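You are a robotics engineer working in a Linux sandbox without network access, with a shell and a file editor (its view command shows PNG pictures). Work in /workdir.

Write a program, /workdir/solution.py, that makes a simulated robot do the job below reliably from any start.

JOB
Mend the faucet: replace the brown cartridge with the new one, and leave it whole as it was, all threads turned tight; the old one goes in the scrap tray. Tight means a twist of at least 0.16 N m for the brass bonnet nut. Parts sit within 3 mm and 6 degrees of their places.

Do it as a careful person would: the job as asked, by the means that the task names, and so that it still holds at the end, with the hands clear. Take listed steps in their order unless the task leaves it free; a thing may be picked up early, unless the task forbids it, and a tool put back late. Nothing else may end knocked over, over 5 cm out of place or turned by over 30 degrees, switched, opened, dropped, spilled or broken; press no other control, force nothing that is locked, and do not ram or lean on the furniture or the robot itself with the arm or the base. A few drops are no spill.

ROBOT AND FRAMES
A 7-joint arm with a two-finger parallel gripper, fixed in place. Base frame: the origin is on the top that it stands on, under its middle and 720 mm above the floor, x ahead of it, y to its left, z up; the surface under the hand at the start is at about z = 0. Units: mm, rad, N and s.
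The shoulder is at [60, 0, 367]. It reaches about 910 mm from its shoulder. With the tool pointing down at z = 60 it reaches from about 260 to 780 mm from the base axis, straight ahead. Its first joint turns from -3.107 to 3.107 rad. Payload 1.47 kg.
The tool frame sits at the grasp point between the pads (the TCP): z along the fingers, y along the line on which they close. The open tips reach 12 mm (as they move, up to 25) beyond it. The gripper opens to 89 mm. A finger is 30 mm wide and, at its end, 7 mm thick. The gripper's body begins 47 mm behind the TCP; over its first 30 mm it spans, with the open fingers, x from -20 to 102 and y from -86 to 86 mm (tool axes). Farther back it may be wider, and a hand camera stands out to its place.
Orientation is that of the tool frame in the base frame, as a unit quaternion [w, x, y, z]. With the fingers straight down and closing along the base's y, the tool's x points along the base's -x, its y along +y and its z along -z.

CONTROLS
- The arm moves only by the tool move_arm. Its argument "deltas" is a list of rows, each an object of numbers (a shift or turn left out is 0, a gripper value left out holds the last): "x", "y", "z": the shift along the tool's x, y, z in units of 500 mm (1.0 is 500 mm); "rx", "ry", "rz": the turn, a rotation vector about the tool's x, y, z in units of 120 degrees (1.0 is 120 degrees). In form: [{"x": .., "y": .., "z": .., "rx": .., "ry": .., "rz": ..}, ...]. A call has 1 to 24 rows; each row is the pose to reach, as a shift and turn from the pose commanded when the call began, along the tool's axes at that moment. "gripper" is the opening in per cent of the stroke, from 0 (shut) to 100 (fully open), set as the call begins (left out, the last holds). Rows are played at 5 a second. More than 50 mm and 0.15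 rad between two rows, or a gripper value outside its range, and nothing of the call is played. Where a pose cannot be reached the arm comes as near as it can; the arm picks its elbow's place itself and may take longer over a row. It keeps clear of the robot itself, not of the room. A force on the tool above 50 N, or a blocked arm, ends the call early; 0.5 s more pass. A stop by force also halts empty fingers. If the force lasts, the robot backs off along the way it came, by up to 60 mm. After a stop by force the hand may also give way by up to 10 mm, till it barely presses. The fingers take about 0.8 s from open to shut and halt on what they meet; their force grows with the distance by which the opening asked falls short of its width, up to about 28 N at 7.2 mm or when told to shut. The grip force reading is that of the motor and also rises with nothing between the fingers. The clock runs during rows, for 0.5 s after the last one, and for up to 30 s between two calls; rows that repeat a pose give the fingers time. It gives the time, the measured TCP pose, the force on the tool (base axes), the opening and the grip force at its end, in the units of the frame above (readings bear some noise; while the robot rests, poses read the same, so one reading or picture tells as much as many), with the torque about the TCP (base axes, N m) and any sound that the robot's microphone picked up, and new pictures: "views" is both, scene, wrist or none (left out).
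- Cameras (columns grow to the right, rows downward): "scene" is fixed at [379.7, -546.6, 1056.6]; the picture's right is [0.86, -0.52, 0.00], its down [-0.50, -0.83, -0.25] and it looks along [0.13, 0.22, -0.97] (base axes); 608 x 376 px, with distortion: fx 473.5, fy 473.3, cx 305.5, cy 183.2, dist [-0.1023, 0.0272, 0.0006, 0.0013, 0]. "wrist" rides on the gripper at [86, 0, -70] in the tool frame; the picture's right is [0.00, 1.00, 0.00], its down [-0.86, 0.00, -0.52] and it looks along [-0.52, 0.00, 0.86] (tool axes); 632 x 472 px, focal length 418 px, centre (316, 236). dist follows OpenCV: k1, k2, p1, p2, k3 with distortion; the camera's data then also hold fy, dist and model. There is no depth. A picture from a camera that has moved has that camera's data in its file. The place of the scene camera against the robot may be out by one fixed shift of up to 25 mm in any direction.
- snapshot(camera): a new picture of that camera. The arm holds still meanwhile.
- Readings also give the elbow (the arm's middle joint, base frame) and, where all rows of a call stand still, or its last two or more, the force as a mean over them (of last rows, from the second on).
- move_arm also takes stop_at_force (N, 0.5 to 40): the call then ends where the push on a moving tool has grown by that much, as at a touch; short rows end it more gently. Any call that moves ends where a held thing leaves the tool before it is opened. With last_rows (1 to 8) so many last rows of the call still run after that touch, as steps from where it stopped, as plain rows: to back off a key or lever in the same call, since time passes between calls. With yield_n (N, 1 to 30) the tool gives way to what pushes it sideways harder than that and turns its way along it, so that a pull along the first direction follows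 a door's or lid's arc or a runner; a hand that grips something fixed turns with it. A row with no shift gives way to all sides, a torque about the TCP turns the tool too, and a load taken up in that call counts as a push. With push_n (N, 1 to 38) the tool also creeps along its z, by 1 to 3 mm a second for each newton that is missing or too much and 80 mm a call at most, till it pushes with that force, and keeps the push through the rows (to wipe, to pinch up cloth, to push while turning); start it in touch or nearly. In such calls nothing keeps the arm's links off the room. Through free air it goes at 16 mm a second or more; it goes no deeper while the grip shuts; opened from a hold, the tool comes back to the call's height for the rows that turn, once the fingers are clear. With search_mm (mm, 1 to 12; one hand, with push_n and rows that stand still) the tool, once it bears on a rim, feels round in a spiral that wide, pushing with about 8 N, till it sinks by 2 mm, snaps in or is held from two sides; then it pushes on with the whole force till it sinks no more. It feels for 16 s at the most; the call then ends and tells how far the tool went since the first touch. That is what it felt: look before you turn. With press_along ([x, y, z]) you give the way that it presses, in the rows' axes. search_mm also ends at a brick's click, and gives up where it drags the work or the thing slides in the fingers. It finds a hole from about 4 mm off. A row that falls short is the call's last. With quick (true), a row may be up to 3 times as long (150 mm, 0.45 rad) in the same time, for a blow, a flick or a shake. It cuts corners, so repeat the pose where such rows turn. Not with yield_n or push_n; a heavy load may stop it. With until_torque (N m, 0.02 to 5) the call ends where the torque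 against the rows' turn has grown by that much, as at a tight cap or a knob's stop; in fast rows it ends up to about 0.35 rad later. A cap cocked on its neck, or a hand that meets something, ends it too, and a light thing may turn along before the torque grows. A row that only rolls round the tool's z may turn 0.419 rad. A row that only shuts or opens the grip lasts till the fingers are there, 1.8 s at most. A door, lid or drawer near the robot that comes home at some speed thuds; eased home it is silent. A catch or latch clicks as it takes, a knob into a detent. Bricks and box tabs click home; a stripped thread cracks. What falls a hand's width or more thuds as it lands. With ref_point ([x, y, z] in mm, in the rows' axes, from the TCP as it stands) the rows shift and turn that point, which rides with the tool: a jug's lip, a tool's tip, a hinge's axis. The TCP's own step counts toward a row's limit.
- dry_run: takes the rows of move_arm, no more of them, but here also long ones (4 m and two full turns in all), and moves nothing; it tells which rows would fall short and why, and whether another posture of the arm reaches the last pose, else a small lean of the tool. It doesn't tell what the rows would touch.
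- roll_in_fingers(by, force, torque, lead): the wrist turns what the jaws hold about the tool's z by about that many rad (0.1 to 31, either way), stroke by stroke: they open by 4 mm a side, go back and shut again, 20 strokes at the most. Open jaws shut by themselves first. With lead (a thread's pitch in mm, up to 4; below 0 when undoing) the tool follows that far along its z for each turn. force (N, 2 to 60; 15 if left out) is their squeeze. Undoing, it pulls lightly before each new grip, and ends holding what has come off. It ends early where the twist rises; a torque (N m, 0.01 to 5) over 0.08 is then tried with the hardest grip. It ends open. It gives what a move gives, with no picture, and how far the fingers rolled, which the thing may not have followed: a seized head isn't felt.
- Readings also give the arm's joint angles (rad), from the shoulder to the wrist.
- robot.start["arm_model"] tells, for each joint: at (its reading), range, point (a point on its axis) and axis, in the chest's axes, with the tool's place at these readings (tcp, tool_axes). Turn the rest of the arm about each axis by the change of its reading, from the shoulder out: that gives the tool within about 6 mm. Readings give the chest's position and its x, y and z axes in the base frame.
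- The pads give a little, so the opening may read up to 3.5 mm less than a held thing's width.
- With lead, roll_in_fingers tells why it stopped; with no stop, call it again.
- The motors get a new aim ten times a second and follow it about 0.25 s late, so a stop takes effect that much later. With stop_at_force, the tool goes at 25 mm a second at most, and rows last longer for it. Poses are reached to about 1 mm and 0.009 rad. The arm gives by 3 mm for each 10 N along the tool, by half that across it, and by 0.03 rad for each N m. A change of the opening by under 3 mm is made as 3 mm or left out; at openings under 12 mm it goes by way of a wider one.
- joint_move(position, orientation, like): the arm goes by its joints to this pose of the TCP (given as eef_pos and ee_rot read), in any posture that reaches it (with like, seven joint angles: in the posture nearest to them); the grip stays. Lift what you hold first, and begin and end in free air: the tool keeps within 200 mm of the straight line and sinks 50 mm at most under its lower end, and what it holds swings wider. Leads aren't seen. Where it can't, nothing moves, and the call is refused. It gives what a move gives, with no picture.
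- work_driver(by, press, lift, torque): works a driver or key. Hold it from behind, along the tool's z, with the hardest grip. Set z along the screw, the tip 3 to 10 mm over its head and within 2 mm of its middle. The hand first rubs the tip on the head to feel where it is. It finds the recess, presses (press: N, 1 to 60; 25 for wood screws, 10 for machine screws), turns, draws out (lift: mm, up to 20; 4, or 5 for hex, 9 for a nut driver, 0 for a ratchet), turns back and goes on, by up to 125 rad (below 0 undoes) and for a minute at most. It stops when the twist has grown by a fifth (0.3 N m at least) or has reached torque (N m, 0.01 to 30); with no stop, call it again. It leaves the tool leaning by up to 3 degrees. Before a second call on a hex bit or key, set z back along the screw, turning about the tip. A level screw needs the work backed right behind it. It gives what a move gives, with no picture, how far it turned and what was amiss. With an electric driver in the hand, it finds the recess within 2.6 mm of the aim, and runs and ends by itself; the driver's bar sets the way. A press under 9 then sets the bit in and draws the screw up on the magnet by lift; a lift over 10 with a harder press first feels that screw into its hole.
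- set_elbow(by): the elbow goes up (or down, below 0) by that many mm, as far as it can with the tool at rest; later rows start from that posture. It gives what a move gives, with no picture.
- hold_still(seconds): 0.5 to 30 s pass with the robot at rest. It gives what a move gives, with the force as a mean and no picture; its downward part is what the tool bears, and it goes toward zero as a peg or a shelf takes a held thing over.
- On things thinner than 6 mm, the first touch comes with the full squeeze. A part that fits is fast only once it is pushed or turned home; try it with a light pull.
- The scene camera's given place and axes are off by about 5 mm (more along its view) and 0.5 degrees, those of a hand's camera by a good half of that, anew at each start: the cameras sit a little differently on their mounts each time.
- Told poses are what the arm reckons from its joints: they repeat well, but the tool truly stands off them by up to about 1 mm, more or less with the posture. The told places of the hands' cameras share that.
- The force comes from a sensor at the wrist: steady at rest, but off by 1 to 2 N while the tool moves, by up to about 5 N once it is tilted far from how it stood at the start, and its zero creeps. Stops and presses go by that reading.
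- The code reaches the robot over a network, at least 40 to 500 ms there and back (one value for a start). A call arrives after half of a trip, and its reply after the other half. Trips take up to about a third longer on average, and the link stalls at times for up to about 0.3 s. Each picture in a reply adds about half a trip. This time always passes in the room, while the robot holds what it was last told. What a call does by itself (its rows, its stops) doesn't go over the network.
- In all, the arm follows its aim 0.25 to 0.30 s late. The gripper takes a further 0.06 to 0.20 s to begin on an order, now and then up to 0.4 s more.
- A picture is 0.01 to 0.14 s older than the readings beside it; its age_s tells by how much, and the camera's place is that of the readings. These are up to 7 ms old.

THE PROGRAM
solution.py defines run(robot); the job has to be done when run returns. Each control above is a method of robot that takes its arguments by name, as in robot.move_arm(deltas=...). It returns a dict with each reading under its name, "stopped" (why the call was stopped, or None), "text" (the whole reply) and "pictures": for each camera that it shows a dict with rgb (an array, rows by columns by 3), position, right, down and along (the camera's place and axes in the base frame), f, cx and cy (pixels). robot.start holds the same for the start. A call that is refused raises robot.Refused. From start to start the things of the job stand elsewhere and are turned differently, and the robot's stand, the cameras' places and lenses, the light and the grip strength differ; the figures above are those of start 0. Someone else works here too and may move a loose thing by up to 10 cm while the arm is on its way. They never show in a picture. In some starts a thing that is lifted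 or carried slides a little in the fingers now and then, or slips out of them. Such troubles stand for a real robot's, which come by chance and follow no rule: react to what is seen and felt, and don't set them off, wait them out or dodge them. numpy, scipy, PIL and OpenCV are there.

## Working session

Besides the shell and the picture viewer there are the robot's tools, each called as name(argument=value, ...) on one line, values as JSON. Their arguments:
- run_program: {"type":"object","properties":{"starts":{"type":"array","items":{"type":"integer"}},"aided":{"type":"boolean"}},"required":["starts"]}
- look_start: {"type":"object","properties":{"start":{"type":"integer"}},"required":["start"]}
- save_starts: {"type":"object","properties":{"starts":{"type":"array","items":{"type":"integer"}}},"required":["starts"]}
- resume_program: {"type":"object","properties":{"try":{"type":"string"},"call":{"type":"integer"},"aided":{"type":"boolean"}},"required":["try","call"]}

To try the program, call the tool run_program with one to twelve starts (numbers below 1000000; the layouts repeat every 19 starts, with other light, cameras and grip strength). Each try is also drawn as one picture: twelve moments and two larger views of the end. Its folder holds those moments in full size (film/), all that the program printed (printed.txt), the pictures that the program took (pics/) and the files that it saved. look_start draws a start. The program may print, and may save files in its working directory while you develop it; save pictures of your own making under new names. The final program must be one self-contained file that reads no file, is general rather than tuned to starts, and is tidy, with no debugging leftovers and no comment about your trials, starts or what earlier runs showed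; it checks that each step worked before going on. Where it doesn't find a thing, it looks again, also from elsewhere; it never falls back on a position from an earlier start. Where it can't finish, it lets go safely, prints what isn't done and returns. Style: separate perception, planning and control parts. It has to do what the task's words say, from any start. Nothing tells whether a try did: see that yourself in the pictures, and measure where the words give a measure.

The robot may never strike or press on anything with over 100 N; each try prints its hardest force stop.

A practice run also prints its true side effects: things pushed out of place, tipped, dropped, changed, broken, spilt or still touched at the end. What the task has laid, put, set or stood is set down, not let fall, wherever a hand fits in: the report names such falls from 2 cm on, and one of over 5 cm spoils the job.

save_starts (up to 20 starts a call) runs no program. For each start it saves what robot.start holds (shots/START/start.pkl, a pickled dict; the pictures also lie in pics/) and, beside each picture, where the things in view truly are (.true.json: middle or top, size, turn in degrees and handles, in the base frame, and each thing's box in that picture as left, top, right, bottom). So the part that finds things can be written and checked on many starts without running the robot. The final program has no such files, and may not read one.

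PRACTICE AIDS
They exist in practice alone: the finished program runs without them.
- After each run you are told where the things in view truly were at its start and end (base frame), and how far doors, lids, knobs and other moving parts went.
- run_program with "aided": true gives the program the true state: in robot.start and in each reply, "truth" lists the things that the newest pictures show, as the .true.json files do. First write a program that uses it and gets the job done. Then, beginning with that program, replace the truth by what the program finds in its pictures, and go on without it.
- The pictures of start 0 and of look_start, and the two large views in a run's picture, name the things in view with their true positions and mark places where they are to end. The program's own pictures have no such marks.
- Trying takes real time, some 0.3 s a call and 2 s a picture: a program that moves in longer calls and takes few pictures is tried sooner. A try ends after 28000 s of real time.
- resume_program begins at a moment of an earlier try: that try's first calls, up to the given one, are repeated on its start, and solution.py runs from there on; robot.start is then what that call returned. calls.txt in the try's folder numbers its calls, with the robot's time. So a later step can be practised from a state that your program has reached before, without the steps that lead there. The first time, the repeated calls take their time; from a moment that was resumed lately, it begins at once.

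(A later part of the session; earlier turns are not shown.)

```bash
cd /workdir/dev && cat p0_head.py p1_parts.py p2a_view.py p2b_bench.py
```

```text
"""Replace the cartridge of a faucet: take the stack apart, swap the cartridge, build it up again."""
import copy
import itertools
import math
from contextlib import suppress
from dataclasses import dataclass, replace
from functools import cached_property

import cv2
import numpy as np
from scipy.optimize import least_squares
from scipy.spatial.transform import Rotation

# ======================================================================================
# Geometry helpers (mm, rad, base frame unless said otherwise)
# ======================================================================================

UP = np.array([0.0, 0.0, 1.0])


def unit(v):
    v = np.asarray(v, float)
    return v / np.maximum(np.linalg.norm(v, axis=-1, keepdims=True), 1e-9)


def wrap(angle):
    return (angle + math.pi) % (2 * math.pi) - math.pi


def at(xy, z):
    return np.array([xy[0], xy[1], z], float)


def toward(heading):
    return np.array([math.cos(heading), math.sin(heading)])


def heading_of(v):
    return math.atan2(v[1], v[0])


def spin(vector):
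    return Rotation.from_rotvec(vector).as_matrix()


def apart(a, b):
    return float(np.hypot(a[0] - b[0], a[1] - b[1]))


def hand_axes(heading, lean=0.0, bank=0.0):
    """Fingers down, the camera's side toward `heading`; `lean` swings the tips to that side, `bank` to its left."""
    c, s = math.cos(heading), math.sin(heading)
    return np.array([[c, s, 0], [s, -c, 0], [0, 0, -1.0]]) @ spin([0, lean, 0]) @ spin([bank, 0, 0])


def heading_and_lean(axes):
    heading = math.atan2(axes[0, 1], -axes[1, 1])
    return heading, math.atan2(axes[2, 0], -axes[2, 2])


# ======================================================================================
# The robot's dimensions
# ======================================================================================

SHOULDER = np.array([60.0, 0.0, 367.0])
FULL_STRETCH = 640.0        # from the shoulder to the wrist, with the elbow still a little bent
HAND_LENGTH = 247.0         # from the wrist to the TCP
ROLL_LIMIT = 2.6
EASY_POSTURE = (-0.06, 0.0, 1.8, 0.0, 1.4, 0.0)     # joints 2 to 7, with the hand pointing down
EASY_RADIUS, EASY_Z = 460.0, 430.0                  # and where the TCP then is
FULL_OPENING = 88.8
FINGER_HALF = 15.0          # half a finger's width
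CAMERA_PLACE = np.array([86.26, 0.0, -70.0])
CAMERA_SIGHT = unit([-0.5173, 0.0, 0.8558])
CAMERA_AXES = np.column_stack([[0, 1, 0], np.cross(CAMERA_SIGHT, [0, 1, 0]), CAMERA_SIGHT])
TOP_DOWN_LEAN = 0.545       # the hand's lean at which its camera looks straight down
SIDE_GIVE = 0.27            # mm by which hand and arm give sideways for each N


def tip_reach(opening):
    """How far the finger tips stand beyond the TCP."""
    return float(np.interp(opening, [0, 15, 25, 35, 45, 55, 70, 89], [24.3, 25.2, 25.3, 24.6, 23.6, 21.8, 18.7, 12.3]))


def bearing(xy):
    return heading_of(np.asarray(xy)[:2] - SHOULDER[:2])


def radius(xy):
    return apart(xy, SHOULDER)


# ======================================================================================
# The things of the job
# ======================================================================================

MAT_Z = 12.0
MAT_HALF = np.array([150.0, 400.0])
PLATE_HALF = np.array([65.0, 75.0])
PLATE_Z = 36.0          # where its bevelled edge shows
PLATE_TOP_Z = 38.0
FAUCET_BOXES = np.array([[[-27, -27, 0], [27, 27, 120]], [[-18, -18, 120], [18, 18, 148]],     # body, stem and spout,
                         [[0, -13, 20], [110, 13, 58]]], float)                                # in the plate's frame
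TRAY_HALF = np.array([65.0, 50.0])
TRAY_FLOOR_Z = 16.0
TRAY_RIM_Z = 37.0
SOCKET_Z = 103.0
COLLAR_Z = 111.0
NECK_Z = 149.4
STEM_Z = 174.4
LEVER_LENGTH = 75.0
LEVER_SAG = 0.11        # the slope of its arm when it lies on its side
DOTS_Z = 182.8
DOT_RADIUS = 2.3
DOTS = np.array([[4.0, -4.0, 23.0], [4.0, 4.0, 23.0]])   # red and blue, in the lever's frame


@dataclass(frozen=True)
class Shape:
    """An outline in the thing's own frame (x to its front, z up its axis)."""
    tubes: tuple = ()   # inner radius, outer radius, lower and upper height
    rims: tuple = ()    # circles: radius, height, and the middle's x and y if it is off the axis
    lines: tuple = ()   # straight edges: two ends
    lit: tuple = ()     # for chrome: the lines that show when it lies with its y up; the rest then mirrors the mat

    def seen_in(self, pose):
        if self.lit and pose.quarters == 1:
            return Shape(lines=tuple(np.array(self.lit) * [1, np.sign(pose.axes[2, 1]), 1]))
        return self

    def above(self, z):
        return Shape(tuple((a, b, max(low, z), high) for a, b, low, high in self.tubes if high > z + 2),
                     tuple(rim for rim in self.rims if rim[1] > z))


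def oblong(half, z, inset):
    x, y = half
    return tuple(line for s in (-1, 1) for line in (((s * x, inset - y, z), (s * x, y - inset, z)),
                                                    ((inset - x, s * y, z), (x - inset, s * y, z))))


def crest(size, z):
    """The arc of a circle about the axis that is turned toward y."""
    points = [at(size * toward(math.pi / 2 + angle), z) for angle in np.linspace(-0.7, 0.7, 4)]
    return tuple(zip(points, points[1:]))


def flanks(x, y, low, high):
    return tuple(((s * x, y, low), (s * x, y, high)) for s in (-1, 1))


@dataclass(frozen=True, eq=False)
class Part:
    """A turned part. Heights count from its foot."""
    name: str
    height: float
    width: float
    seat_z: float       # its foot, when it sits in the faucet
    grip_width: float
    tip_height: float   # where the finger tips go
    opening: float      # the jaws' opening around it
    colour: str
    shape: Shape

    @property
    def boxes(self):
        """Boxes that enclose it, each as a lattice of points."""
        r = self.width / 2
        spans = [((-r, r), (-r, r), (0, self.height))]
        if self is LEVER:
            spans.append(((r, LEVER_LENGTH), (-9, 9), (12, self.height)))
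        return np.array([list(itertools.product(*(np.linspace(*ends, 5) for ends in span))) for span in spans])


CARTRIDGE = Shape(tubes=((0, 12.5, 0.4, 35.7), (0, 8, 35.7, 54), (0, 4.2, 54, 78.5)),
                  rims=((12.5, 0.4), (12.5, 8.3), (12.5, 27.5), (12.5, 30.2), (12.5, 35.7), (8, 54), (4.2, 54), (3.6, 79)))
LEVER = Part("lever", 23.0, 32.0, 160.0, 32.0, 2.5, 52.0, "plain",
             Shape(tubes=((0, 16, 1, 21), (0, 14, 21, 23)),
                   rims=((14, 23), (16, 20.8), (16, 1), (5.3, 0), *((DOT_RADIUS, z, x, y) for x, y, z in DOTS)),
                   lines=(((20, 7.7, 21), (72, 7.7, 21)), ((20, -7.7, 21), (72, -7.7, 21)), ((75, -6, 21), (75, 6, 21))),
                   lit=(((17, 7.7, 16), (73, 7.7, 16)), ((17, 7.7, 21), (73, 7.7, 21)), ((74, 7.7, 17), (74, 7.7, 20)),
                        *crest(16, 0.3), *crest(15.5, 22), *flanks(12.5, 10, 1, 21))))
DOME = Part("dome", 56.5, 50.0, 99.0, 50.0, 24.0, 70.0, "plain",
            Shape(tubes=((23, 25, 0.3, 49), (6.8, 19, 54, 56.5)), rims=((25, 0.3), (24.2, 50.9), (6.8, 56.5)),
                  lit=(*crest(25, 0.3), *crest(21.3, 55), *flanks(20.5, 14.3, 2, 50))))
RING = Part("limit ring", 8.0, 28.0, 140.0, 28.0, 1.2, 44.0, "red",
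            Shape(tubes=((8.6, 14, 0.5, 7.7),), rims=((14, 0.5), (13.9, 7.8), (8.5, 0.5), (8.7, 8))))
NUT = Part("bonnet nut", 37.0, 42.0, 103.0, 42.0, 13.0, 60.0, "brass",
           Shape(tubes=((17, 21, 0.8, 36), (8.8, 20, 33, 37)), rims=((21, 0.8), (17, 0), (20.85, 36.1), (8.75, 37))))
WASHER = Part("washer", 5.0, 29.0, 131.0, 29.0, 0.6, 44.0, "plain",
              Shape(tubes=((8.6, 14.5, 0.5, 4.8),), rims=((14.5, 0.5), (14.4, 4.9), (8.55, 0.6), (8.6, 5))))
OLD = Part("old cartridge", 79.0, 25.0, 95.4, 25.0, 20.0, 44.0, "plain", CARTRIDGE)
NEW = Part("new cartridge", 79.0, 25.0, 95.4, 16.0, 37.0, 40.0, "blue", CARTRIDGE)
PLATE = Shape(lines=oblong(PLATE_HALF, 0.0, 8.0))
MAT = Shape(lines=oblong(MAT_HALF - 5.0, 0.0, 10.0))


@dataclass
class Pose:
    """Where a thing is: the middle of its foot, and its own axes as columns."""
    foot: np.ndarray
    axes: np.ndarray

    def moved(self, axes, origin):
        return Pose(axes @ self.foot + origin, axes @ self.axes)

    def within(self, axes, origin):
        return self.moved(axes.T, -axes.T @ origin)

    def point(self, height):
        return self.foot + height * self.up

    def place(self, local):
        return local @ self.axes.T + self.foot

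    def turned(self, vector, height):
        """The pose after a turn about the point at a height on its axis."""
        pivot, turn = self.point(height), spin(vector)
        return Pose(pivot + turn @ (self.foot - pivot), turn @ self.axes)

    @property
    def front(self):
        return self.axes[:, 0]

    @property
    def up(self):
        return self.axes[:, 2]

    @property
    def tilt(self):
        return math.acos(float(np.clip(self.up[2], -1, 1)))

    @property
    def quarters(self):
        """0 if it stands, 1 if it lies on its side, 2 if it is upside down."""
        return round(self.tilt / (math.pi / 2))


def lengthwise(part, pose):
    """The heading in which a thing lies; None if it is round from above."""
    if pose.quarters == 1:
        return heading_of(pose.up)
    return heading_of(pose.front) if part is LEVER else None


def at_rest(part, axes, xy, floor):
    """How a part that is turned about like `axes` comes to rest on a level surface, with its middle over `xy`."""
    middle = part.height / 2
    pose = Pose(at(xy, floor) - middle * axes[:, 2], axes)
    pose = pose.turned(unit(np.cross(UP, pose.up)) * (pose.quarters * math.pi / 2 - pose.tilt), middle)
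    if pose.quarters == 1 and part is LEVER:
        pose = pose.turned(unit(np.cross(UP, pose.front)) * (LEVER_SAG + pose.front[2]), middle)
    elif pose.quarters == 1:
        pose.axes = np.column_stack([np.cross(UP, pose.up), UP, pose.up])
    return Pose(pose.foot + (part.width / 2 if pose.quarters == 1 else middle) * UP, pose.axes)


def standing(xy, z, heading=0.0):
    return Pose(at(xy, z), spin(heading * UP))


@dataclass
class Slab:
    """A level rectangle; its first half size runs along `heading`."""
    middle: np.ndarray
    heading: float
    half: np.ndarray
    top: float
    rounding: float = 0.0

    @property
    def pose(self):
        return standing(self.middle, self.top, self.heading)

    def at_pose(self, pose):
        return Slab(pose.foot[:2].copy(), heading_of(pose.front), self.half, self.top, self.rounding)

    def local(self, points):
        c, s = toward(self.heading)
        return (np.asarray(points, float)[..., :2] - self.middle[:2]) @ np.array([[c, -s], [s, c]])

    def place(self, local):
        c, s = toward(self.heading)
        return np.asarray(local, float) @ np.array([[c, s], [-s, c]]) + self.middle[:2]

    def outside(self, points):
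        """Distance from the outline, seen from above; negative inside."""
        d = np.abs(self.local(points)) - self.half + self.rounding
        return np.linalg.norm(np.maximum(d, 0), axis=-1) + np.minimum(d.max(axis=-1), 0) - self.rounding

    def gap(self, points):
        side, above = self.outside(points), points[..., 2] - self.top
        return np.where((side > 0) & (above > 0), np.hypot(side, above), np.maximum(side, above))


def post(xy, size, top):
    return Slab(np.asarray(xy, float)[:2], 0.0, np.array([size, size]), top, size)


def bar(a, b, size, top):
    a, b = np.asarray(a, float)[:2], np.asarray(b, float)[:2]
    return Slab((a + b) / 2, heading_of(b - a), np.array([apart(a, b) / 2 + size, size]), top, size)



# ======================================================================================
# Perception: pictures
# ======================================================================================

def sample(image, pixels):
    """Interpolated values of an image at pixel places of any shape."""
    flat = np.asarray(pixels, np.float32).reshape(-1, 2)
    padded = np.zeros((-(-len(flat) // 1024) * 1024, 2), np.float32)
    padded[:len(flat)] = flat
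    values = cv2.remap(image, padded.reshape(-1, 1024, 2), None, cv2.INTER_LINEAR, borderMode=cv2.BORDER_REPLICATE)
    return values.reshape(len(padded), -1)[:len(flat)].reshape(pixels.shape[:-1] + image.shape[2:])


def finger_boxes(opening):
    """Opposite corners of boxes around the fingers, in the tool frame."""
    tip = tip_reach(opening)
    return np.array([[[-wide, side * (opening / 2 + 0.3), -70.0], [wide, side * (opening / 2 + out), ahead]]
                     for side in (-1, 1) for out, ahead, wide in ((10.0, tip + 1.5, 17.0), (45.0, tip - 14.0, 20.0))])


class View:
    """A picture, its camera and, for the wrist camera, the hand that may block the sight."""

    def __init__(self, picture, hand=None, mounting=np.zeros(6)):
        self.rgb = np.asarray(picture["rgb"], np.float32)
        self.told_place = np.array(picture["position"], float)
        self.told_axes = np.column_stack([picture["right"], picture["down"], picture["along"]])
        self.focal = np.array([picture["f"], picture.get("fy", picture["f"])], float)
        self.centre = np.array([picture["cx"], picture["cy"]], float)
        self.distortion = picture.get("dist")
        self.size = np.array(self.rgb.shape[1::-1])
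        self.hand = hand
        self.blinds = [(Pose(*hand[:2]), box) for box in finger_boxes(hand[2])] if hand else []
        self.mount(mounting)

    def past(self, boxes, frame=None):
        """The same view less what some boxes hide. Their corners count in `frame`, or else in the tool frame."""
        view = copy.copy(self)
        view.blinds = self.blinds + [(frame or Pose(*self.hand[:2]), box) for box in boxes]
        return view

    def mount(self, mounting):
        """Correct the told camera pose by a shift and a turn in the camera's own axes."""
        self.place = self.told_place + self.told_axes @ mounting[:3]
        self.axes = self.told_axes @ spin(mounting[3:])

    def project(self, points):
        local = (points - self.place) @ self.axes
        flat = local[..., :2] / np.maximum(local[..., 2:], 1.0)
        if self.distortion is not None:
            k1, k2, p1, p2, k3 = self.distortion
            x, y = np.clip(flat[..., 0], -1.5, 1.5), np.clip(flat[..., 1], -1.5, 1.5)
            r2 = x * x + y * y
            gain = 1 + r2 * (k1 + r2 * (k2 + r2 * k3))
            flat = np.stack([x * gain + 2 * p1 * x * y + p2 * (r2 + 2 * x * x),
                             y * gain + 2 * p2 * x * y + p1 * (r2 + 2 * y * y)], axis=-1)
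        return flat * self.focal + self.centre

    def on_level(self, pixel, z):
        """The point at a height that a pixel of the wrist camera shows."""
        ray = self.axes @ np.append((np.asarray(pixel) - self.centre) / self.focal, 1.0)
        return self.place + ray * (z - self.place[2]) / min(ray[2], -0.05)

    def scale(self, point):
        """Pixels per mm at a point."""
        return self.focal[0] / max((point - self.place) @ self.axes[:, 2], 1.0)

    def shows(self, points):
        pixels = self.project(points)
        seen = np.all((pixels > 3) & (pixels < self.size - 4), axis=-1) & ((points - self.place) @ self.axes[:, 2] > 20)
        for frame, box in self.blinds:
            eye, rays = (self.place - frame.foot) @ frame.axes, (points - self.place) @ frame.axes
            rays = np.where(np.abs(rays) < 1e-6, 1e-6, rays)
            a, b = (box.min(axis=0) - eye) / rays, (box.max(axis=0) - eye) / rays
            enter, leave = np.minimum(a, b).max(axis=-1), np.maximum(a, b).min(axis=-1)
            seen &= ~((enter < leave) & (enter < 1.0))
        return seen

    @cached_property
    def tones(self):
        """Logarithms of the colours, in which shade is a mere offset."""
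        return np.log(cv2.GaussianBlur(self.rgb, (0, 0), 0.7) + 14.0)

    @cached_property
    def hues(self):
        """Red and blue against green."""
        return np.ascontiguousarray(self.tones[..., [0, 2]] - self.tones[..., [1]])

    @cached_property
    def slopes(self):
        """Gradients of brightness and hue along columns and rows, in units of a clear edge."""
        smooth = cv2.GaussianBlur(self.rgb, (0, 0), 0.7)
        grey = smooth.mean(axis=2)
        layers = np.dstack([grey, 1.5 * cv2.GaussianBlur(smooth[..., [0, 2]] - smooth[..., [1]], (0, 0), 0.6)])
        level = cv2.GaussianBlur(grey, (0, 0), 6.0)[..., None] + 25.0
        gx, gy = (cv2.Sobel(layers, cv2.CV_32F, dx, 1 - dx) / (8 * level) for dx in (1, 0))
        clear = 0.010 + 2.0 * float(np.median(np.sqrt((gx * gx + gy * gy).sum(axis=2))))
        return gx / clear, gy / clear

    @cached_property
    def grain(self):
        """The direction of the edges as a double-angle vector, whose length nears 1 on a clear edge."""
        gx, gy = self.slopes
        xx, yy, xy = (gx * gx).sum(axis=2), (gy * gy).sum(axis=2), (gx * gy).sum(axis=2)
        return np.dstack([xx - yy, 2 * xy]) / (xx + yy + 1.0)[..., None]

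    def normals(self, points, tangents):
        along = unit(self.project(points + 0.2 * tangents) - self.project(points))
        return np.stack([-along[..., 1], along[..., 0]], axis=-1)

    def agreement(self, pixels, normals):
        """Near 1 where the picture has an edge with that normal, near 0 on plain ground or in clutter."""
        x, y = normals[..., 0], normals[..., 1]
        return (sample(self.grain, pixels) * np.stack([x * x - y * y, 2 * x * y], axis=-1)).sum(axis=-1)

    def nearest_edges(self, pixels, normals, reach):
        """For each pixel the way along its normal to the likeliest edge, and a weight for that."""
        steps = np.arange(-reach - 1.0, reach + 1.01, 0.5)
        line = pixels[:, None] + steps[:, None] * normals[:, None]
        gx, gy = (sample(slope, line) for slope in self.slopes)
        strength = np.linalg.norm(gx * normals[:, None, :1] + gy * normals[:, None, 1:], axis=-1)
        before, here, after = strength[:, :-4], strength[:, 2:-2], strength[:, 4:]
        peak = (here >= strength[:, 1:-3]) & (here >= strength[:, 3:-1])
        merit = peak * here / (here + 2.0) * np.exp(-0.5 * (steps[2:-2] / reach) ** 2)
        row, best = np.arange(len(pixels)), merit.argmax(axis=1)
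        a, b, c = before[row, best], here[row, best], after[row, best]
        offsets = steps[2:-2][best] + np.clip(0.5 * (c - a) / np.maximum(2 * b - a - c, 1e-3), -0.5, 0.5)
        weights = np.maximum(self.agreement(pixels + offsets[:, None] * normals, normals), 0) * (merit[row, best] > 0)
        return offsets, weights


# ======================================================================================
# Perception: the mat, the faucet's plate and the tray
# ======================================================================================

def level_map(views, z, middle, extent, step):
    """The colours on a level square around a point, as a list of (tones, seen) for each view."""
    ticks = np.arange(-extent, extent + 1e-6, step)
    x, y = np.meshgrid(middle[0] + ticks, middle[1] + ticks)
    points = np.dstack([x, y, np.full_like(x, z)])
    return [(sample(view.tones, view.project(points)), view.shows(points)) for view in views]


def best_rectangle(views, evidence, z, half, middle, reach, step, band):
    """The rectangle near `middle` with the most evidence inside and the least around it: (slab, score)."""
    layers = level_map(views, z, middle, step * math.ceil((reach + np.linalg.norm(half + band)) / step), step)
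    votes = sum(np.clip(evidence(tones), -1, 1) * seen for tones, seen in layers)
    votes = (votes / np.maximum(sum(seen.astype(int) for _, seen in layers), 1)).astype(np.float32)
    centre = (len(votes) - 1) / 2
    inner, outer = (tuple(2 * int(round(h / step)) + 1 for h in half + more) for more in (0.0, band))
    allowed = (np.hypot(*(np.indices(votes.shape) - centre)) * step <= reach).astype(np.uint8)
    best = (None, -math.inf)
    for degrees in np.arange(0.0, 180.0, 2.0):
        turned = cv2.warpAffine(votes, cv2.getRotationMatrix2D((centre, centre), degrees, 1.0), votes.shape)
        within, around = (cv2.boxFilter(turned, -1, size, normalize=False, borderType=cv2.BORDER_CONSTANT)
                          for size in (inner, outer))
        score = (within / np.prod(inner) - (around - within) / (np.prod(outer) - np.prod(inner))) / 2
        _, top, _, cell = cv2.minMaxLoc(score, allowed)
        if top > best[1]:
            slab = Slab(np.array(middle[:2], float), math.radians(degrees), half, z)
            slab.middle = slab.place((np.array(cell) - centre) * step)
            best = (slab, top)
    return best


def coolness(tones):
    return tones[..., 2] - tones[..., 0]


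def yellowness(tones):
    return tones[..., 1] - tones[..., 2]


def find_mat(views, near=SHOULDER, reach=680.0, step=8.0):
    """The blue-grey mat on the warm table top, with its heading pointing away from the robot's side."""
    tries = [best_rectangle(views, lambda tones: (coolness(tones) - limit) / 0.1, MAT_Z, MAT_HALF, near, reach, step, 32.0)
             for limit in (-0.3, -0.2, -0.1, 0.0, 0.1)]
    mat, score = max(tries, key=lambda pair: pair[1])
    if score < 0.45:
        return None
    if mat.local(SHOULDER)[0] > 0:
        mat.heading = wrap(mat.heading + math.pi)
    pose = refine(MAT, mat.pose, views, [4, 4, 0, 0, 0, 0.02], reaches=(8.0, 6.0, 4.0))
    return mat.at_pose(pose)


def find_tray(views, near, reach):
    tray, score = best_rectangle(views, lambda tones: (yellowness(tones) - 0.75) / 0.15,
                                 TRAY_RIM_Z - 4.0, TRAY_HALF, near, reach, 3.0, 15.0)
    tray.top = TRAY_RIM_Z
    return tray if score > 0.55 else None


def is_tray_floor(view, xy):
    """Whether the picture is yellow all round a place."""
    ring = np.array([at(xy[:2] + 22.0 * toward(angle), TRAY_FLOOR_Z) for angle in np.arange(24) * math.pi / 12])
    ring = ring[view.shows(ring)]
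    return len(ring) >= 6 and np.mean(yellowness(sample(view.tones, view.project(ring))) > 0.55) > 0.9


def find_plate(views, mat):
    """The marble plate, which is paler than the mat. Its heading may be out by half a turn."""
    points = np.array([at(mat.place(spot[:2]), MAT_Z) for spot in grid([1, 0, 0], [0, 1, 0], MAT_HALF - 30.0, 20.0)])
    shade = np.median(np.concatenate([sample(view.tones, view.project(points))[view.shows(points), 0] for view in views]))
    plate, score = best_rectangle(
        views, lambda tones: np.minimum(tones[..., 0] - shade - 0.35, 0.6 - yellowness(tones)) / 0.1,
        PLATE_Z, PLATE_HALF, mat.middle, 400.0, 3.0, 15.0)
    return plate if score > 0.4 and mat.outside(plate.middle) < 0 else None


def fit_plate(view, pose, reach, spread):
    """The plate near a pose: (pose, shape of its sharp edges), or None if it is not there.

    Where a side shows as a narrow strip, its lower edge helps to find the plate but is too soft to measure by.
    """
    eye = (view.place - pose.foot) @ pose.axes
    middles = np.mean(PLATE.lines, axis=1)
    slants = (unit(middles) @ eye - np.linalg.norm(middles, axis=1)) / eye[2]
    lines = tuple(np.array(line) - 21.0 * UP * (0.0 < slant < 0.2) for line, slant in zip(PLATE.lines, slants))
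    sharp = Shape(lines=tuple(line for line in lines if line[0, 2] == 0.0))
    pose, _ = slide_onto(Shape(lines=lines), pose, view, level_grid(reach, 0.7))
    pose = refine(sharp, pose, [view], spread, reaches=(4.0, 3.0, 2.0, 1.5, 1.5, 1.5))
    return (pose, sharp) if min(match(Shape(lines=lines[first::2]), pose, view) for first in (0, 1)) > 0.5 else None


def follow_plate(view, plate):
    """The plate's exact place near a known one, or None."""
    found = fit_plate(view.past(FAUCET_BOXES, plate.pose), plate.pose, 7.0, [2, 2, 0, 0, 0, 0.03])
    return found and plate.at_pose(found[0])


def spots(layer, centre, reach, size):
    """Peaks of blobs about `size` pixels in radius, strongest first: (strength, pixel)."""
    peaks = cv2.GaussianBlur(layer, (0, 0), 0.6 * size) - cv2.GaussianBlur(layer, (0, 0), 1.5 * size)
    rows, columns = np.nonzero((peaks >= cv2.dilate(peaks, np.ones((5, 5)))) & (peaks > 0.02))
    found = [(float(peaks[r, c]), np.array([c, r], float)) for r, c in zip(rows, columns)
             if apart((c, r), centre) < reach]
    return sorted(found, key=lambda spot: -spot[0])[:25]


def blob_middle(channel, pixel, size):
    """The centre of a dark dot."""
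    for _ in range(3):
        half = int(1.6 * size + 1.5)
        patch = cv2.getRectSubPix(channel, (2 * half + 1, 2 * half + 1), tuple(map(float, pixel)))
        dy, dx = np.indices(patch.shape) - half
        spread = np.hypot(dx, dy)
        dark, light = np.median(patch[spread < 0.5 * size + 0.5]), np.median(patch[np.abs(spread - half + 0.5) < 0.7])
        share = np.clip(2.0 * (light - patch) / max(light - dark, 1.0) - 0.5, 0, 1) * (spread < half - 0.5)
        pixel = pixel + np.array([(share * dx).sum(), (share * dy).sum()]) / max(share.sum(), 1e-6)
    return pixel


def find_dots(view, near, reach):
    """The pixels of the red and the blue dot on the lever, looked for within `reach` mm of a point."""
    scale, centre = view.scale(near), view.project(near)
    size, red, blue = DOT_RADIUS * scale, view.hues[..., 0], view.hues[..., 1] - view.hues[..., 0]
    pairs = [(min(a, b) + 0.2 * (a + b), p, q)
             for a, p in spots(red, centre, reach * scale, size) for b, q in spots(blue, centre, reach * scale, size)
             if abs(apart(view.on_level(p, near[2]), view.on_level(q, near[2])) - apart(*DOTS)) < 0.8 + 1.2 / scale]
    if not pairs:
        return None
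    strength, p, q = max(pairs, key=lambda pair: pair[0])
    if strength < 0.1:
        return None
    green, red = (np.ascontiguousarray(view.rgb[..., i]) for i in (1, 0))
    return np.array([blob_middle(green, p, size), blob_middle(red, q, size)])


@dataclass
class Sighting:
    """The marks that one view shows of the whole faucet."""
    view: View
    dots: np.ndarray        # pixels of the lever's dots
    points: np.ndarray      # points on the plate's edges, in its own frame,
    pixels: np.ndarray      # where those edges are seen,
    normals: np.ndarray     # and the edges' normals, as long as they are sure


def sight_marks(view, plate):
    """A sighting of the faucet, or None if its marks are not all made out."""
    dots = find_dots(view, at(plate.middle, DOTS_Z), 30.0)
    if dots is None:
        return None
    red, blue = (view.on_level(pixel, DOTS_Z) for pixel in dots)
    heading = plate.heading + math.pi * (plate.local(red)[1] > plate.local(blue)[1])
    pose = standing(plate.middle, PLATE_Z, heading)
    clear = view.past(FAUCET_BOXES, pose).past(LEVER.boxes * [1.1, 1.6, 1.0], standing(plate.middle, LEVER.seat_z, heading))
    found = fit_plate(clear, pose, 12.0, [10, 10, 10, 0.02, 0.02, 0.05])
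    if found is None:
        return None
    pose, shape = found
    points, tangents = outline(shape, pose, clear, 10.0)
    pixels, normals = view.project(points), view.normals(points, tangents)
    offsets, weights = view.nearest_edges(pixels, normals, 1.5)
    return Sighting(view, dots, (points - pose.foot) @ pose.axes, pixels + offsets[:, None] * normals, normals * weights[:, None])


def calibrate(sightings, plate):
    """The wrist camera's true mounting, from sightings of the faucet, whose measures are known.

    Gives the mounting, the plate, heading along the spout, and the worst view's error in pixels.
    """
    dots = np.array([sightings[0].view.on_level(pixel, DOTS_Z) for pixel in sightings[0].dots])
    heading = plate.heading + math.pi * (plate.local(dots[0])[1] > plate.local(dots[1])[1])
    guess = np.concatenate([np.zeros(6), dots.ravel(), plate.middle, [PLATE_Z, heading, 1.0]])
    spread = np.array([3, 3, 5, 0.004, 0.004, 0.004, 20, 20, 0.7, 20, 20, 0.7, 20, 20, 0.5, 0.1, 0.004])

    def errors(x, sighting):
        sighting.view.mount(x[:6])
        edges = sighting.view.project(standing(x[12:14], x[14], x[15]).place(x[16] * sighting.points))
        return ((sighting.view.project(x[6:12].reshape(2, 3)) - sighting.dots).ravel(),
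                ((edges - sighting.pixels) * sighting.normals).sum(axis=1))

    def misfit(x):
        pairs = [errors(x, sighting) for sighting in sightings]
        return np.concatenate([(x - guess) / spread] + [np.append(dot / 0.4, edge / 1.2) for dot, edge in pairs])

    x = least_squares(misfit, guess, x_scale=spread, loss="soft_l1", f_scale=1.5).x
    error = max(np.abs(part).mean() for sighting in sightings for part in errors(x, sighting))
    return x[:6], Slab(x[12:14], wrap(x[15]), PLATE_HALF, PLATE_Z), float(error)
```

```bash
cd /workdir/dev && cat p2c_fit.py p2d_parts.py
```

```text
# ======================================================================================
# Perception: fitting outlines to pictures
# ======================================================================================

GOOD_MATCH = 0.55


def outline(shape, pose, view, spacing=3.0):
    """Points about `spacing` pixels apart on the visible edges of a thing, and the edges' directions."""
    shape, eye = shape.seen_in(pose), (view.place - pose.foot) @ pose.axes
    step = spacing / view.scale(pose.foot)
    points, tangents, lines = [], [], list(shape.lines)
    for size, z, *middle in shape.rims:
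        angles = np.linspace(0, 2 * math.pi, max(8, int(2 * math.pi * size / step)), endpoint=False)
        c, s = np.cos(angles), np.sin(angles)
        points.append(np.column_stack([size * c, size * s, 0 * c]) + at(middle or (0, 0), z))
        tangents.append(np.column_stack([-s, c, 0 * c]))
    for _, size, low, high in shape.tubes:
        if np.hypot(*eye[:2]) > 1.2 * size:
            for side in (-1, 1):
                xy = size * toward(heading_of(eye) + side * math.acos(size / np.hypot(*eye[:2])))
                lines.append((at(xy, low + 0.5), at(xy, high - 0.5)))
    for a, b in np.array(lines, float):
        length = np.linalg.norm(np.cross(b - a, unit(eye - a)))
        points.append(np.linspace(a, b, int(length / step) + 1))
        tangents.append(np.tile(unit(b - a), (len(points[-1]), 1)))
    points, tangents = np.vstack(points), np.vstack(tangents)
    free = ~behind_tubes(shape.tubes, points, eye)
    points, tangents = pose.place(points[free]), tangents[free] @ pose.axes.T
    seen = view.shows(points)
    return points[seen], tangents[seen]


def behind_tubes(tubes, points, eye, margin=0.35):
    """Whether the sight from the eye to each point runs through one of the tubes."""
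    rays = eye - points
    rise = np.where(np.abs(rays[:, 2]) < 1e-6, 1e-6, rays[:, 2])
    nearest = -(points[:, :2] * rays[:, :2]).sum(axis=1) / np.maximum((rays[:, :2] ** 2).sum(axis=1), 1e-9)
    hidden = np.zeros(len(points), bool)
    for inner, outer, low, high in tubes:
        a, b = np.sort(np.clip([(low + margin - points[:, 2]) / rise, (high - margin - points[:, 2]) / rise], 0, 1), axis=0)
        first, last, least = (np.linalg.norm(points[:, :2] + t[:, None] * rays[:, :2], axis=1)
                              for t in (a, b, np.clip(nearest, a, b)))
        hidden |= (b > a) & (least < outer - margin) & (np.maximum(first, last) > inner + margin)
    return hidden


def match(shape, pose, view):
    """The share of a thing's outline that the picture bears out."""
    points, tangents = outline(shape, pose, view)
    if len(points) < 12:
        return 0.0
    return float(view.agreement(view.project(points), view.normals(points, tangents)).mean())


def evidence(shape, pose, view):
    """How much of a picture a pose explains; unlike the match, this can be compared between different poses."""
    return (match(shape, pose, view) - GOOD_MATCH) * len(outline(shape, pose, view)[0])


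def weakest_match(shape, pose, view):
    """The match of those edges whose direction is borne out least; edges of other things leave it low."""
    points, tangents = outline(shape, pose, view, 2.0)
    normals = view.normals(points, tangents)
    scores = view.agreement(view.project(points), normals)
    if pose.quarters == 1:
        count, sectors = 2, np.abs(tangents @ pose.up) > 0.7
    else:
        count, sectors = 3, (np.arctan2(normals[:, 1], normals[:, 0]) % math.pi * 3 / math.pi).astype(int)
    return min(scores[sectors == i].mean() if np.any(sectors == i) else 0.0 for i in range(count))


def slide_onto(shape, pose, view, shifts):
    """The best of many shifts of a pose: (pose, match)."""
    points, tangents = outline(shape, pose, view, 4.0)
    if len(points) < 12:
        return pose, 0.0
    scores = view.agreement(view.project(points + shifts[:, None]), view.normals(points, tangents)).mean(axis=1)
    return Pose(pose.foot + shifts[scores.argmax()], pose.axes), float(scores.max())


def grid(first, second, reach, step):
    """Shifts along two directions."""
    a, b = (np.arange(-math.ceil(r / step), math.ceil(r / step) + 1) * step for r in np.broadcast_to(reach, 2))
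    return (a[:, None, None] * np.asarray(first, float) + b[:, None] * np.asarray(second, float)).reshape(-1, 3)


def level_grid(reach, step):
    return grid([1, 0, 0], [0, 1, 0], reach, step)


def refine(shape, pose, views, spread, frame=np.eye(3), pivot=0.0, reaches=(4.0, 3.0, 2.0, 1.5, 1.5)):
    """Move a pose till its outline lies on the pictures' edges.

    `spread` tells how far it may plausibly shift along and turn about the axes of `frame`;
    it turns about the point at the height `pivot` on its axis.
    """
    twists = np.kron(np.eye(2), frame) * np.asarray(spread, float)
    moved = np.zeros(6)
    for reach in reaches:
        centre, rows = pose.point(pivot), []
        for view in views:
            points, tangents = outline(shape, pose, view, 2.0)
            if len(points):
                pixels, normals = view.project(points), view.normals(points, tangents)
                effects = [((view.project(points + 0.01 * (twist[:3] + np.cross(twist[3:], points - centre))) - pixels)
                            * normals).sum(axis=1) / 0.01 for twist in twists.T]
                rows.append(np.column_stack([*effects, *view.nearest_edges(pixels, normals, reach)]))
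        if not rows:
            break
        rows = np.vstack(rows)
        effects, offsets, step = rows[:, :6], rows[:, 6], np.zeros(6)
        for tolerance in (1.0, 0.6, 0.4):
            weights = rows[:, 7] / (1 + ((offsets - effects @ step) / (tolerance * reach)) ** 2) ** 2
            step = np.linalg.solve(effects.T * weights @ effects + np.eye(6), effects.T @ (weights * offsets) - moved)
        moved += step
        twist = twists @ step
        pose = Pose(pose.foot + twist[:3], pose.axes).turned(twist[3:], pivot)
    return pose


# ======================================================================================
# Perception: the parts
# ======================================================================================

def colour_masks(hues):
    red, blue = hues[..., 0], hues[..., 1]
    return {"red": (red > 0.42) & (red > -0.9 * blue), "brass": (blue < -0.5) & (red < -0.9 * blue), "blue": blue - red > 0.42}


def has_colour(part, pose, view):
    """Whether the picture has the part's colour where the part would be."""
    angles = np.arange(12) * math.pi / 6
    points = pose.place(np.array([at((outer - 2.0) * toward(angle), z) for _, outer, low, high in part.shape.tubes[:2]
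                                  for z in np.linspace(low, high, 5)[1:4] for angle in angles]))
    shares = {name: mask.mean() for name, mask in colour_masks(sample(view.hues, view.project(points))).items()}
    if part.colour != "plain":
        return shares[part.colour] > 0.2
    return shares["red"] < 0.3 and shares["blue"] < 0.3 and (part is OLD or shares["brass"] < 0.5)


def settle(shape, guess, view, reach, long):
    """The best fit among the poses that rest as a guessed one does."""
    shifts = level_grid(reach, 1.2 / view.scale(guess.foot))
    tries = [slide_onto(shape, guess.turned(turn * UP, 0.0), view, shifts) for turn in 0.06 * np.arange(-4 * long, 4 * long + 1)]
    return refine(shape, max(tries, key=lambda pair: pair[1])[0], [view], [2, 2, 0, 0, 0, 0.05 * long])


def find_resting(part, guess, view, either_way):
    """A part near the pose in which it is thought to rest, or None. With `either_way`, its ends may be swapped."""
    reach, long = 12.0 if either_way else 8.0, lengthwise(part, guess) is not None
    if either_way and part in (NUT, DOME, LEVER):
        swapped = guess.turned(math.pi * (UP if guess.quarters == 1 and part is not LEVER else guess.front), part.height / 2)
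        guess = max((guess, swapped), key=lambda way: sum(evidence(shape, settle(shape, way, view, reach, long), view)
                                                          for shape in (part.shape, replace(part.shape, lit=()))))
    pose = settle(part.shape, guess, view, reach, long)
    return pose if match(part.shape, pose, view) > GOOD_MATCH and has_colour(part, pose, view) else None


def find_on_axis(part, seat, view, rise, sway):
    """A part on the faucet's axis, at most `rise` above its seat and `sway` beside it: (pose, match)."""
    shifts = level_grid(sway, 0.5)[:, None] + np.arange(0.0, rise + 0.1, 0.5)[:, None] * UP
    shape = CARTRIDGE.above(COLLAR_Z + 2.0 - seat.foot[2]) if part.shape is CARTRIDGE else part.shape
    pose, _ = slide_onto(shape, seat, view, shifts.reshape(-1, 3))
    side, up = (2.0 * (sway > 0), 2.0 * (rise > 0))
    lever = 0.05 * (part is LEVER)
    pose = refine(shape, pose, [view], [side, side, up, lever / 5, lever, lever], seat.axes, pivot=0.5 * part.height)
    return pose, match(shape, pose, view) * has_colour(part, pose, view)


def find_stem(seat, view, hidden_below):
    """The seated cartridge, which may lean in its socket, from what shows of it above a height; or None."""
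    shape = CARTRIDGE.above(hidden_below - seat.foot[2])
    points, tangents = outline(shape, seat, view)
    leans = level_grid(0.09, 0.005)
    scores = view.agreement(view.project(points + leans[:, None] * (points[:, 2:] - SOCKET_Z)), view.normals(points, tangents))
    pose = seat.turned(np.cross(UP, leans[scores.mean(axis=1).argmax()]), SOCKET_Z - seat.foot[2])
    pose = refine(shape, pose, [view], [0.5, 0.5, 0, 0.003, 0.003, 0], pivot=60.0, reaches=(2.0, 1.5, 1.5))
    return pose if match(shape, pose, view) > 0.45 else None


def centre_in_hand(part, pose, view):
    """A part that was just gripped at a known height."""
    shifts = grid(view.hand[1][:, 1], np.cross(view.hand[1][:, 1], UP), (1.5, 4.0), 0.3)
    pose, _ = slide_onto(part.shape, pose, view, shifts)
    pose = refine(part.shape, pose, [view], [1, 1, 0, 0, 0, 0.03 * (part is LEVER)], reaches=(3.0, 2.0, 1.5, 1.5))
    return pose, match(part.shape, pose, view)


def follow_in_hand(part, pose, view):
    """A held part that may have slid down or swung between the pads: (pose, match)."""
    place, axes, opening = view.hand
    pivot = float(np.clip((place + (tip_reach(opening) - 8.0) * axes[:, 2] - pose.foot) @ pose.up, 0, part.height))
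    slides = np.arange(-4.0, part.height - part.tip_height + 4.0, 0.4)[:, None] * -UP
    tries = []
    for swing in np.arange(-0.36, 0.361, 0.04):
        found, score = slide_onto(part.shape, pose.turned(swing * axes[:, 1], pivot), view, slides)
        tries.append((score - 0.15 * abs(swing), found))
    frame = np.column_stack([np.cross(axes[:, 1], UP), axes[:, 1], UP])
    found = refine(part.shape, max(tries, key=lambda pair: pair[0])[1], [view], [0.02, 0.1, 3, 0, 0.05, 0], frame, pivot)
    same, other = match(part.shape, pose, view), match(part.shape, found, view)
    return (pose, same) if same > other - 0.06 else (found, other)


def resting_poses(part, xy, floor):
    """The ways in which a part can rest on a level surface, with its middle over `xy`."""
    turns = [spin(turn * UP) for turn in np.arange(0.0, 2 * math.pi, 0.15)]
    if part is LEVER:
        ways = [turn @ spin([roll, 0, 0]) for turn in turns for roll in np.arange(4) * math.pi / 2]
    else:
        ways = [np.eye(3)]
        if part in (NUT, DOME):
            ways.append(spin([math.pi, 0, 0]))
        if part not in (RING, WASHER):
            ways += [turn @ spin([0, math.pi / 2, 0]) for turn in turns]
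    return [at_rest(part, axes, xy, floor) for axes in ways]


def likely_places(part, view):
    """Pixels where there are edges in all directions and, for a coloured part, its colour."""
    size = 0.3 * part.width * view.scale(view.on_level(view.centre, MAT_Z))
    clutter = cv2.GaussianBlur(np.linalg.norm(view.grain, axis=2), (0, 0), size)
    clutter -= np.linalg.norm(cv2.GaussianBlur(view.grain, (0, 0), size), axis=2)
    if part.colour != "plain":
        clutter *= np.sqrt(cv2.GaussianBlur(colour_masks(view.hues)[part.colour].astype(np.float32), (0, 0), size))
    window = np.ones((2 * int(1.5 * size) + 1,) * 2)
    rows, columns = np.nonzero((clutter >= cv2.dilate(clutter, window)) & (clutter > 0.04))
    return [np.array([c, r], float) for r, c in sorted(zip(rows, columns), key=lambda cell: -clutter[cell])]


def search(part, view, bench):
    """A part anywhere in a picture, standing or fallen; None if it is not seen."""
    found = []
    places = [view.on_level(pixel, MAT_Z + 0.4 * part.height) for pixel in likely_places(part, view)]
    for place in [place for place in places if bench.may_show(part, place, view.place)][:16]:
        shifts = level_grid(8.0 + 0.25 * part.height, 1.5 / view.scale(place))
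        tries = [slide_onto(part.shape, pose, view, shifts) for pose in resting_poses(part, place, bench.floor(place) + 0.5)]
        for pose, _ in sorted(tries, key=lambda pair: -pair[1])[:4]:
            pose = refine(part.shape, pose, [view], [3, 3, 0, 0, 0, 0.1], pivot=part.height / 2)
            if (view.shows(pose.place(part.boxes)).mean() > 0.8 and has_colour(part, pose, view)
                    and bench.may_show(part, pose.point(part.height / 2), view.place)
                    and (part is NEW or weakest_match(part.shape, pose, view) > 0.3)):
                found.append((evidence(part.shape, pose, view), pose))
    score, pose = max(found, key=lambda pair: pair[0], default=(0.0, None))
    return pose if score > 4.0 else None
```

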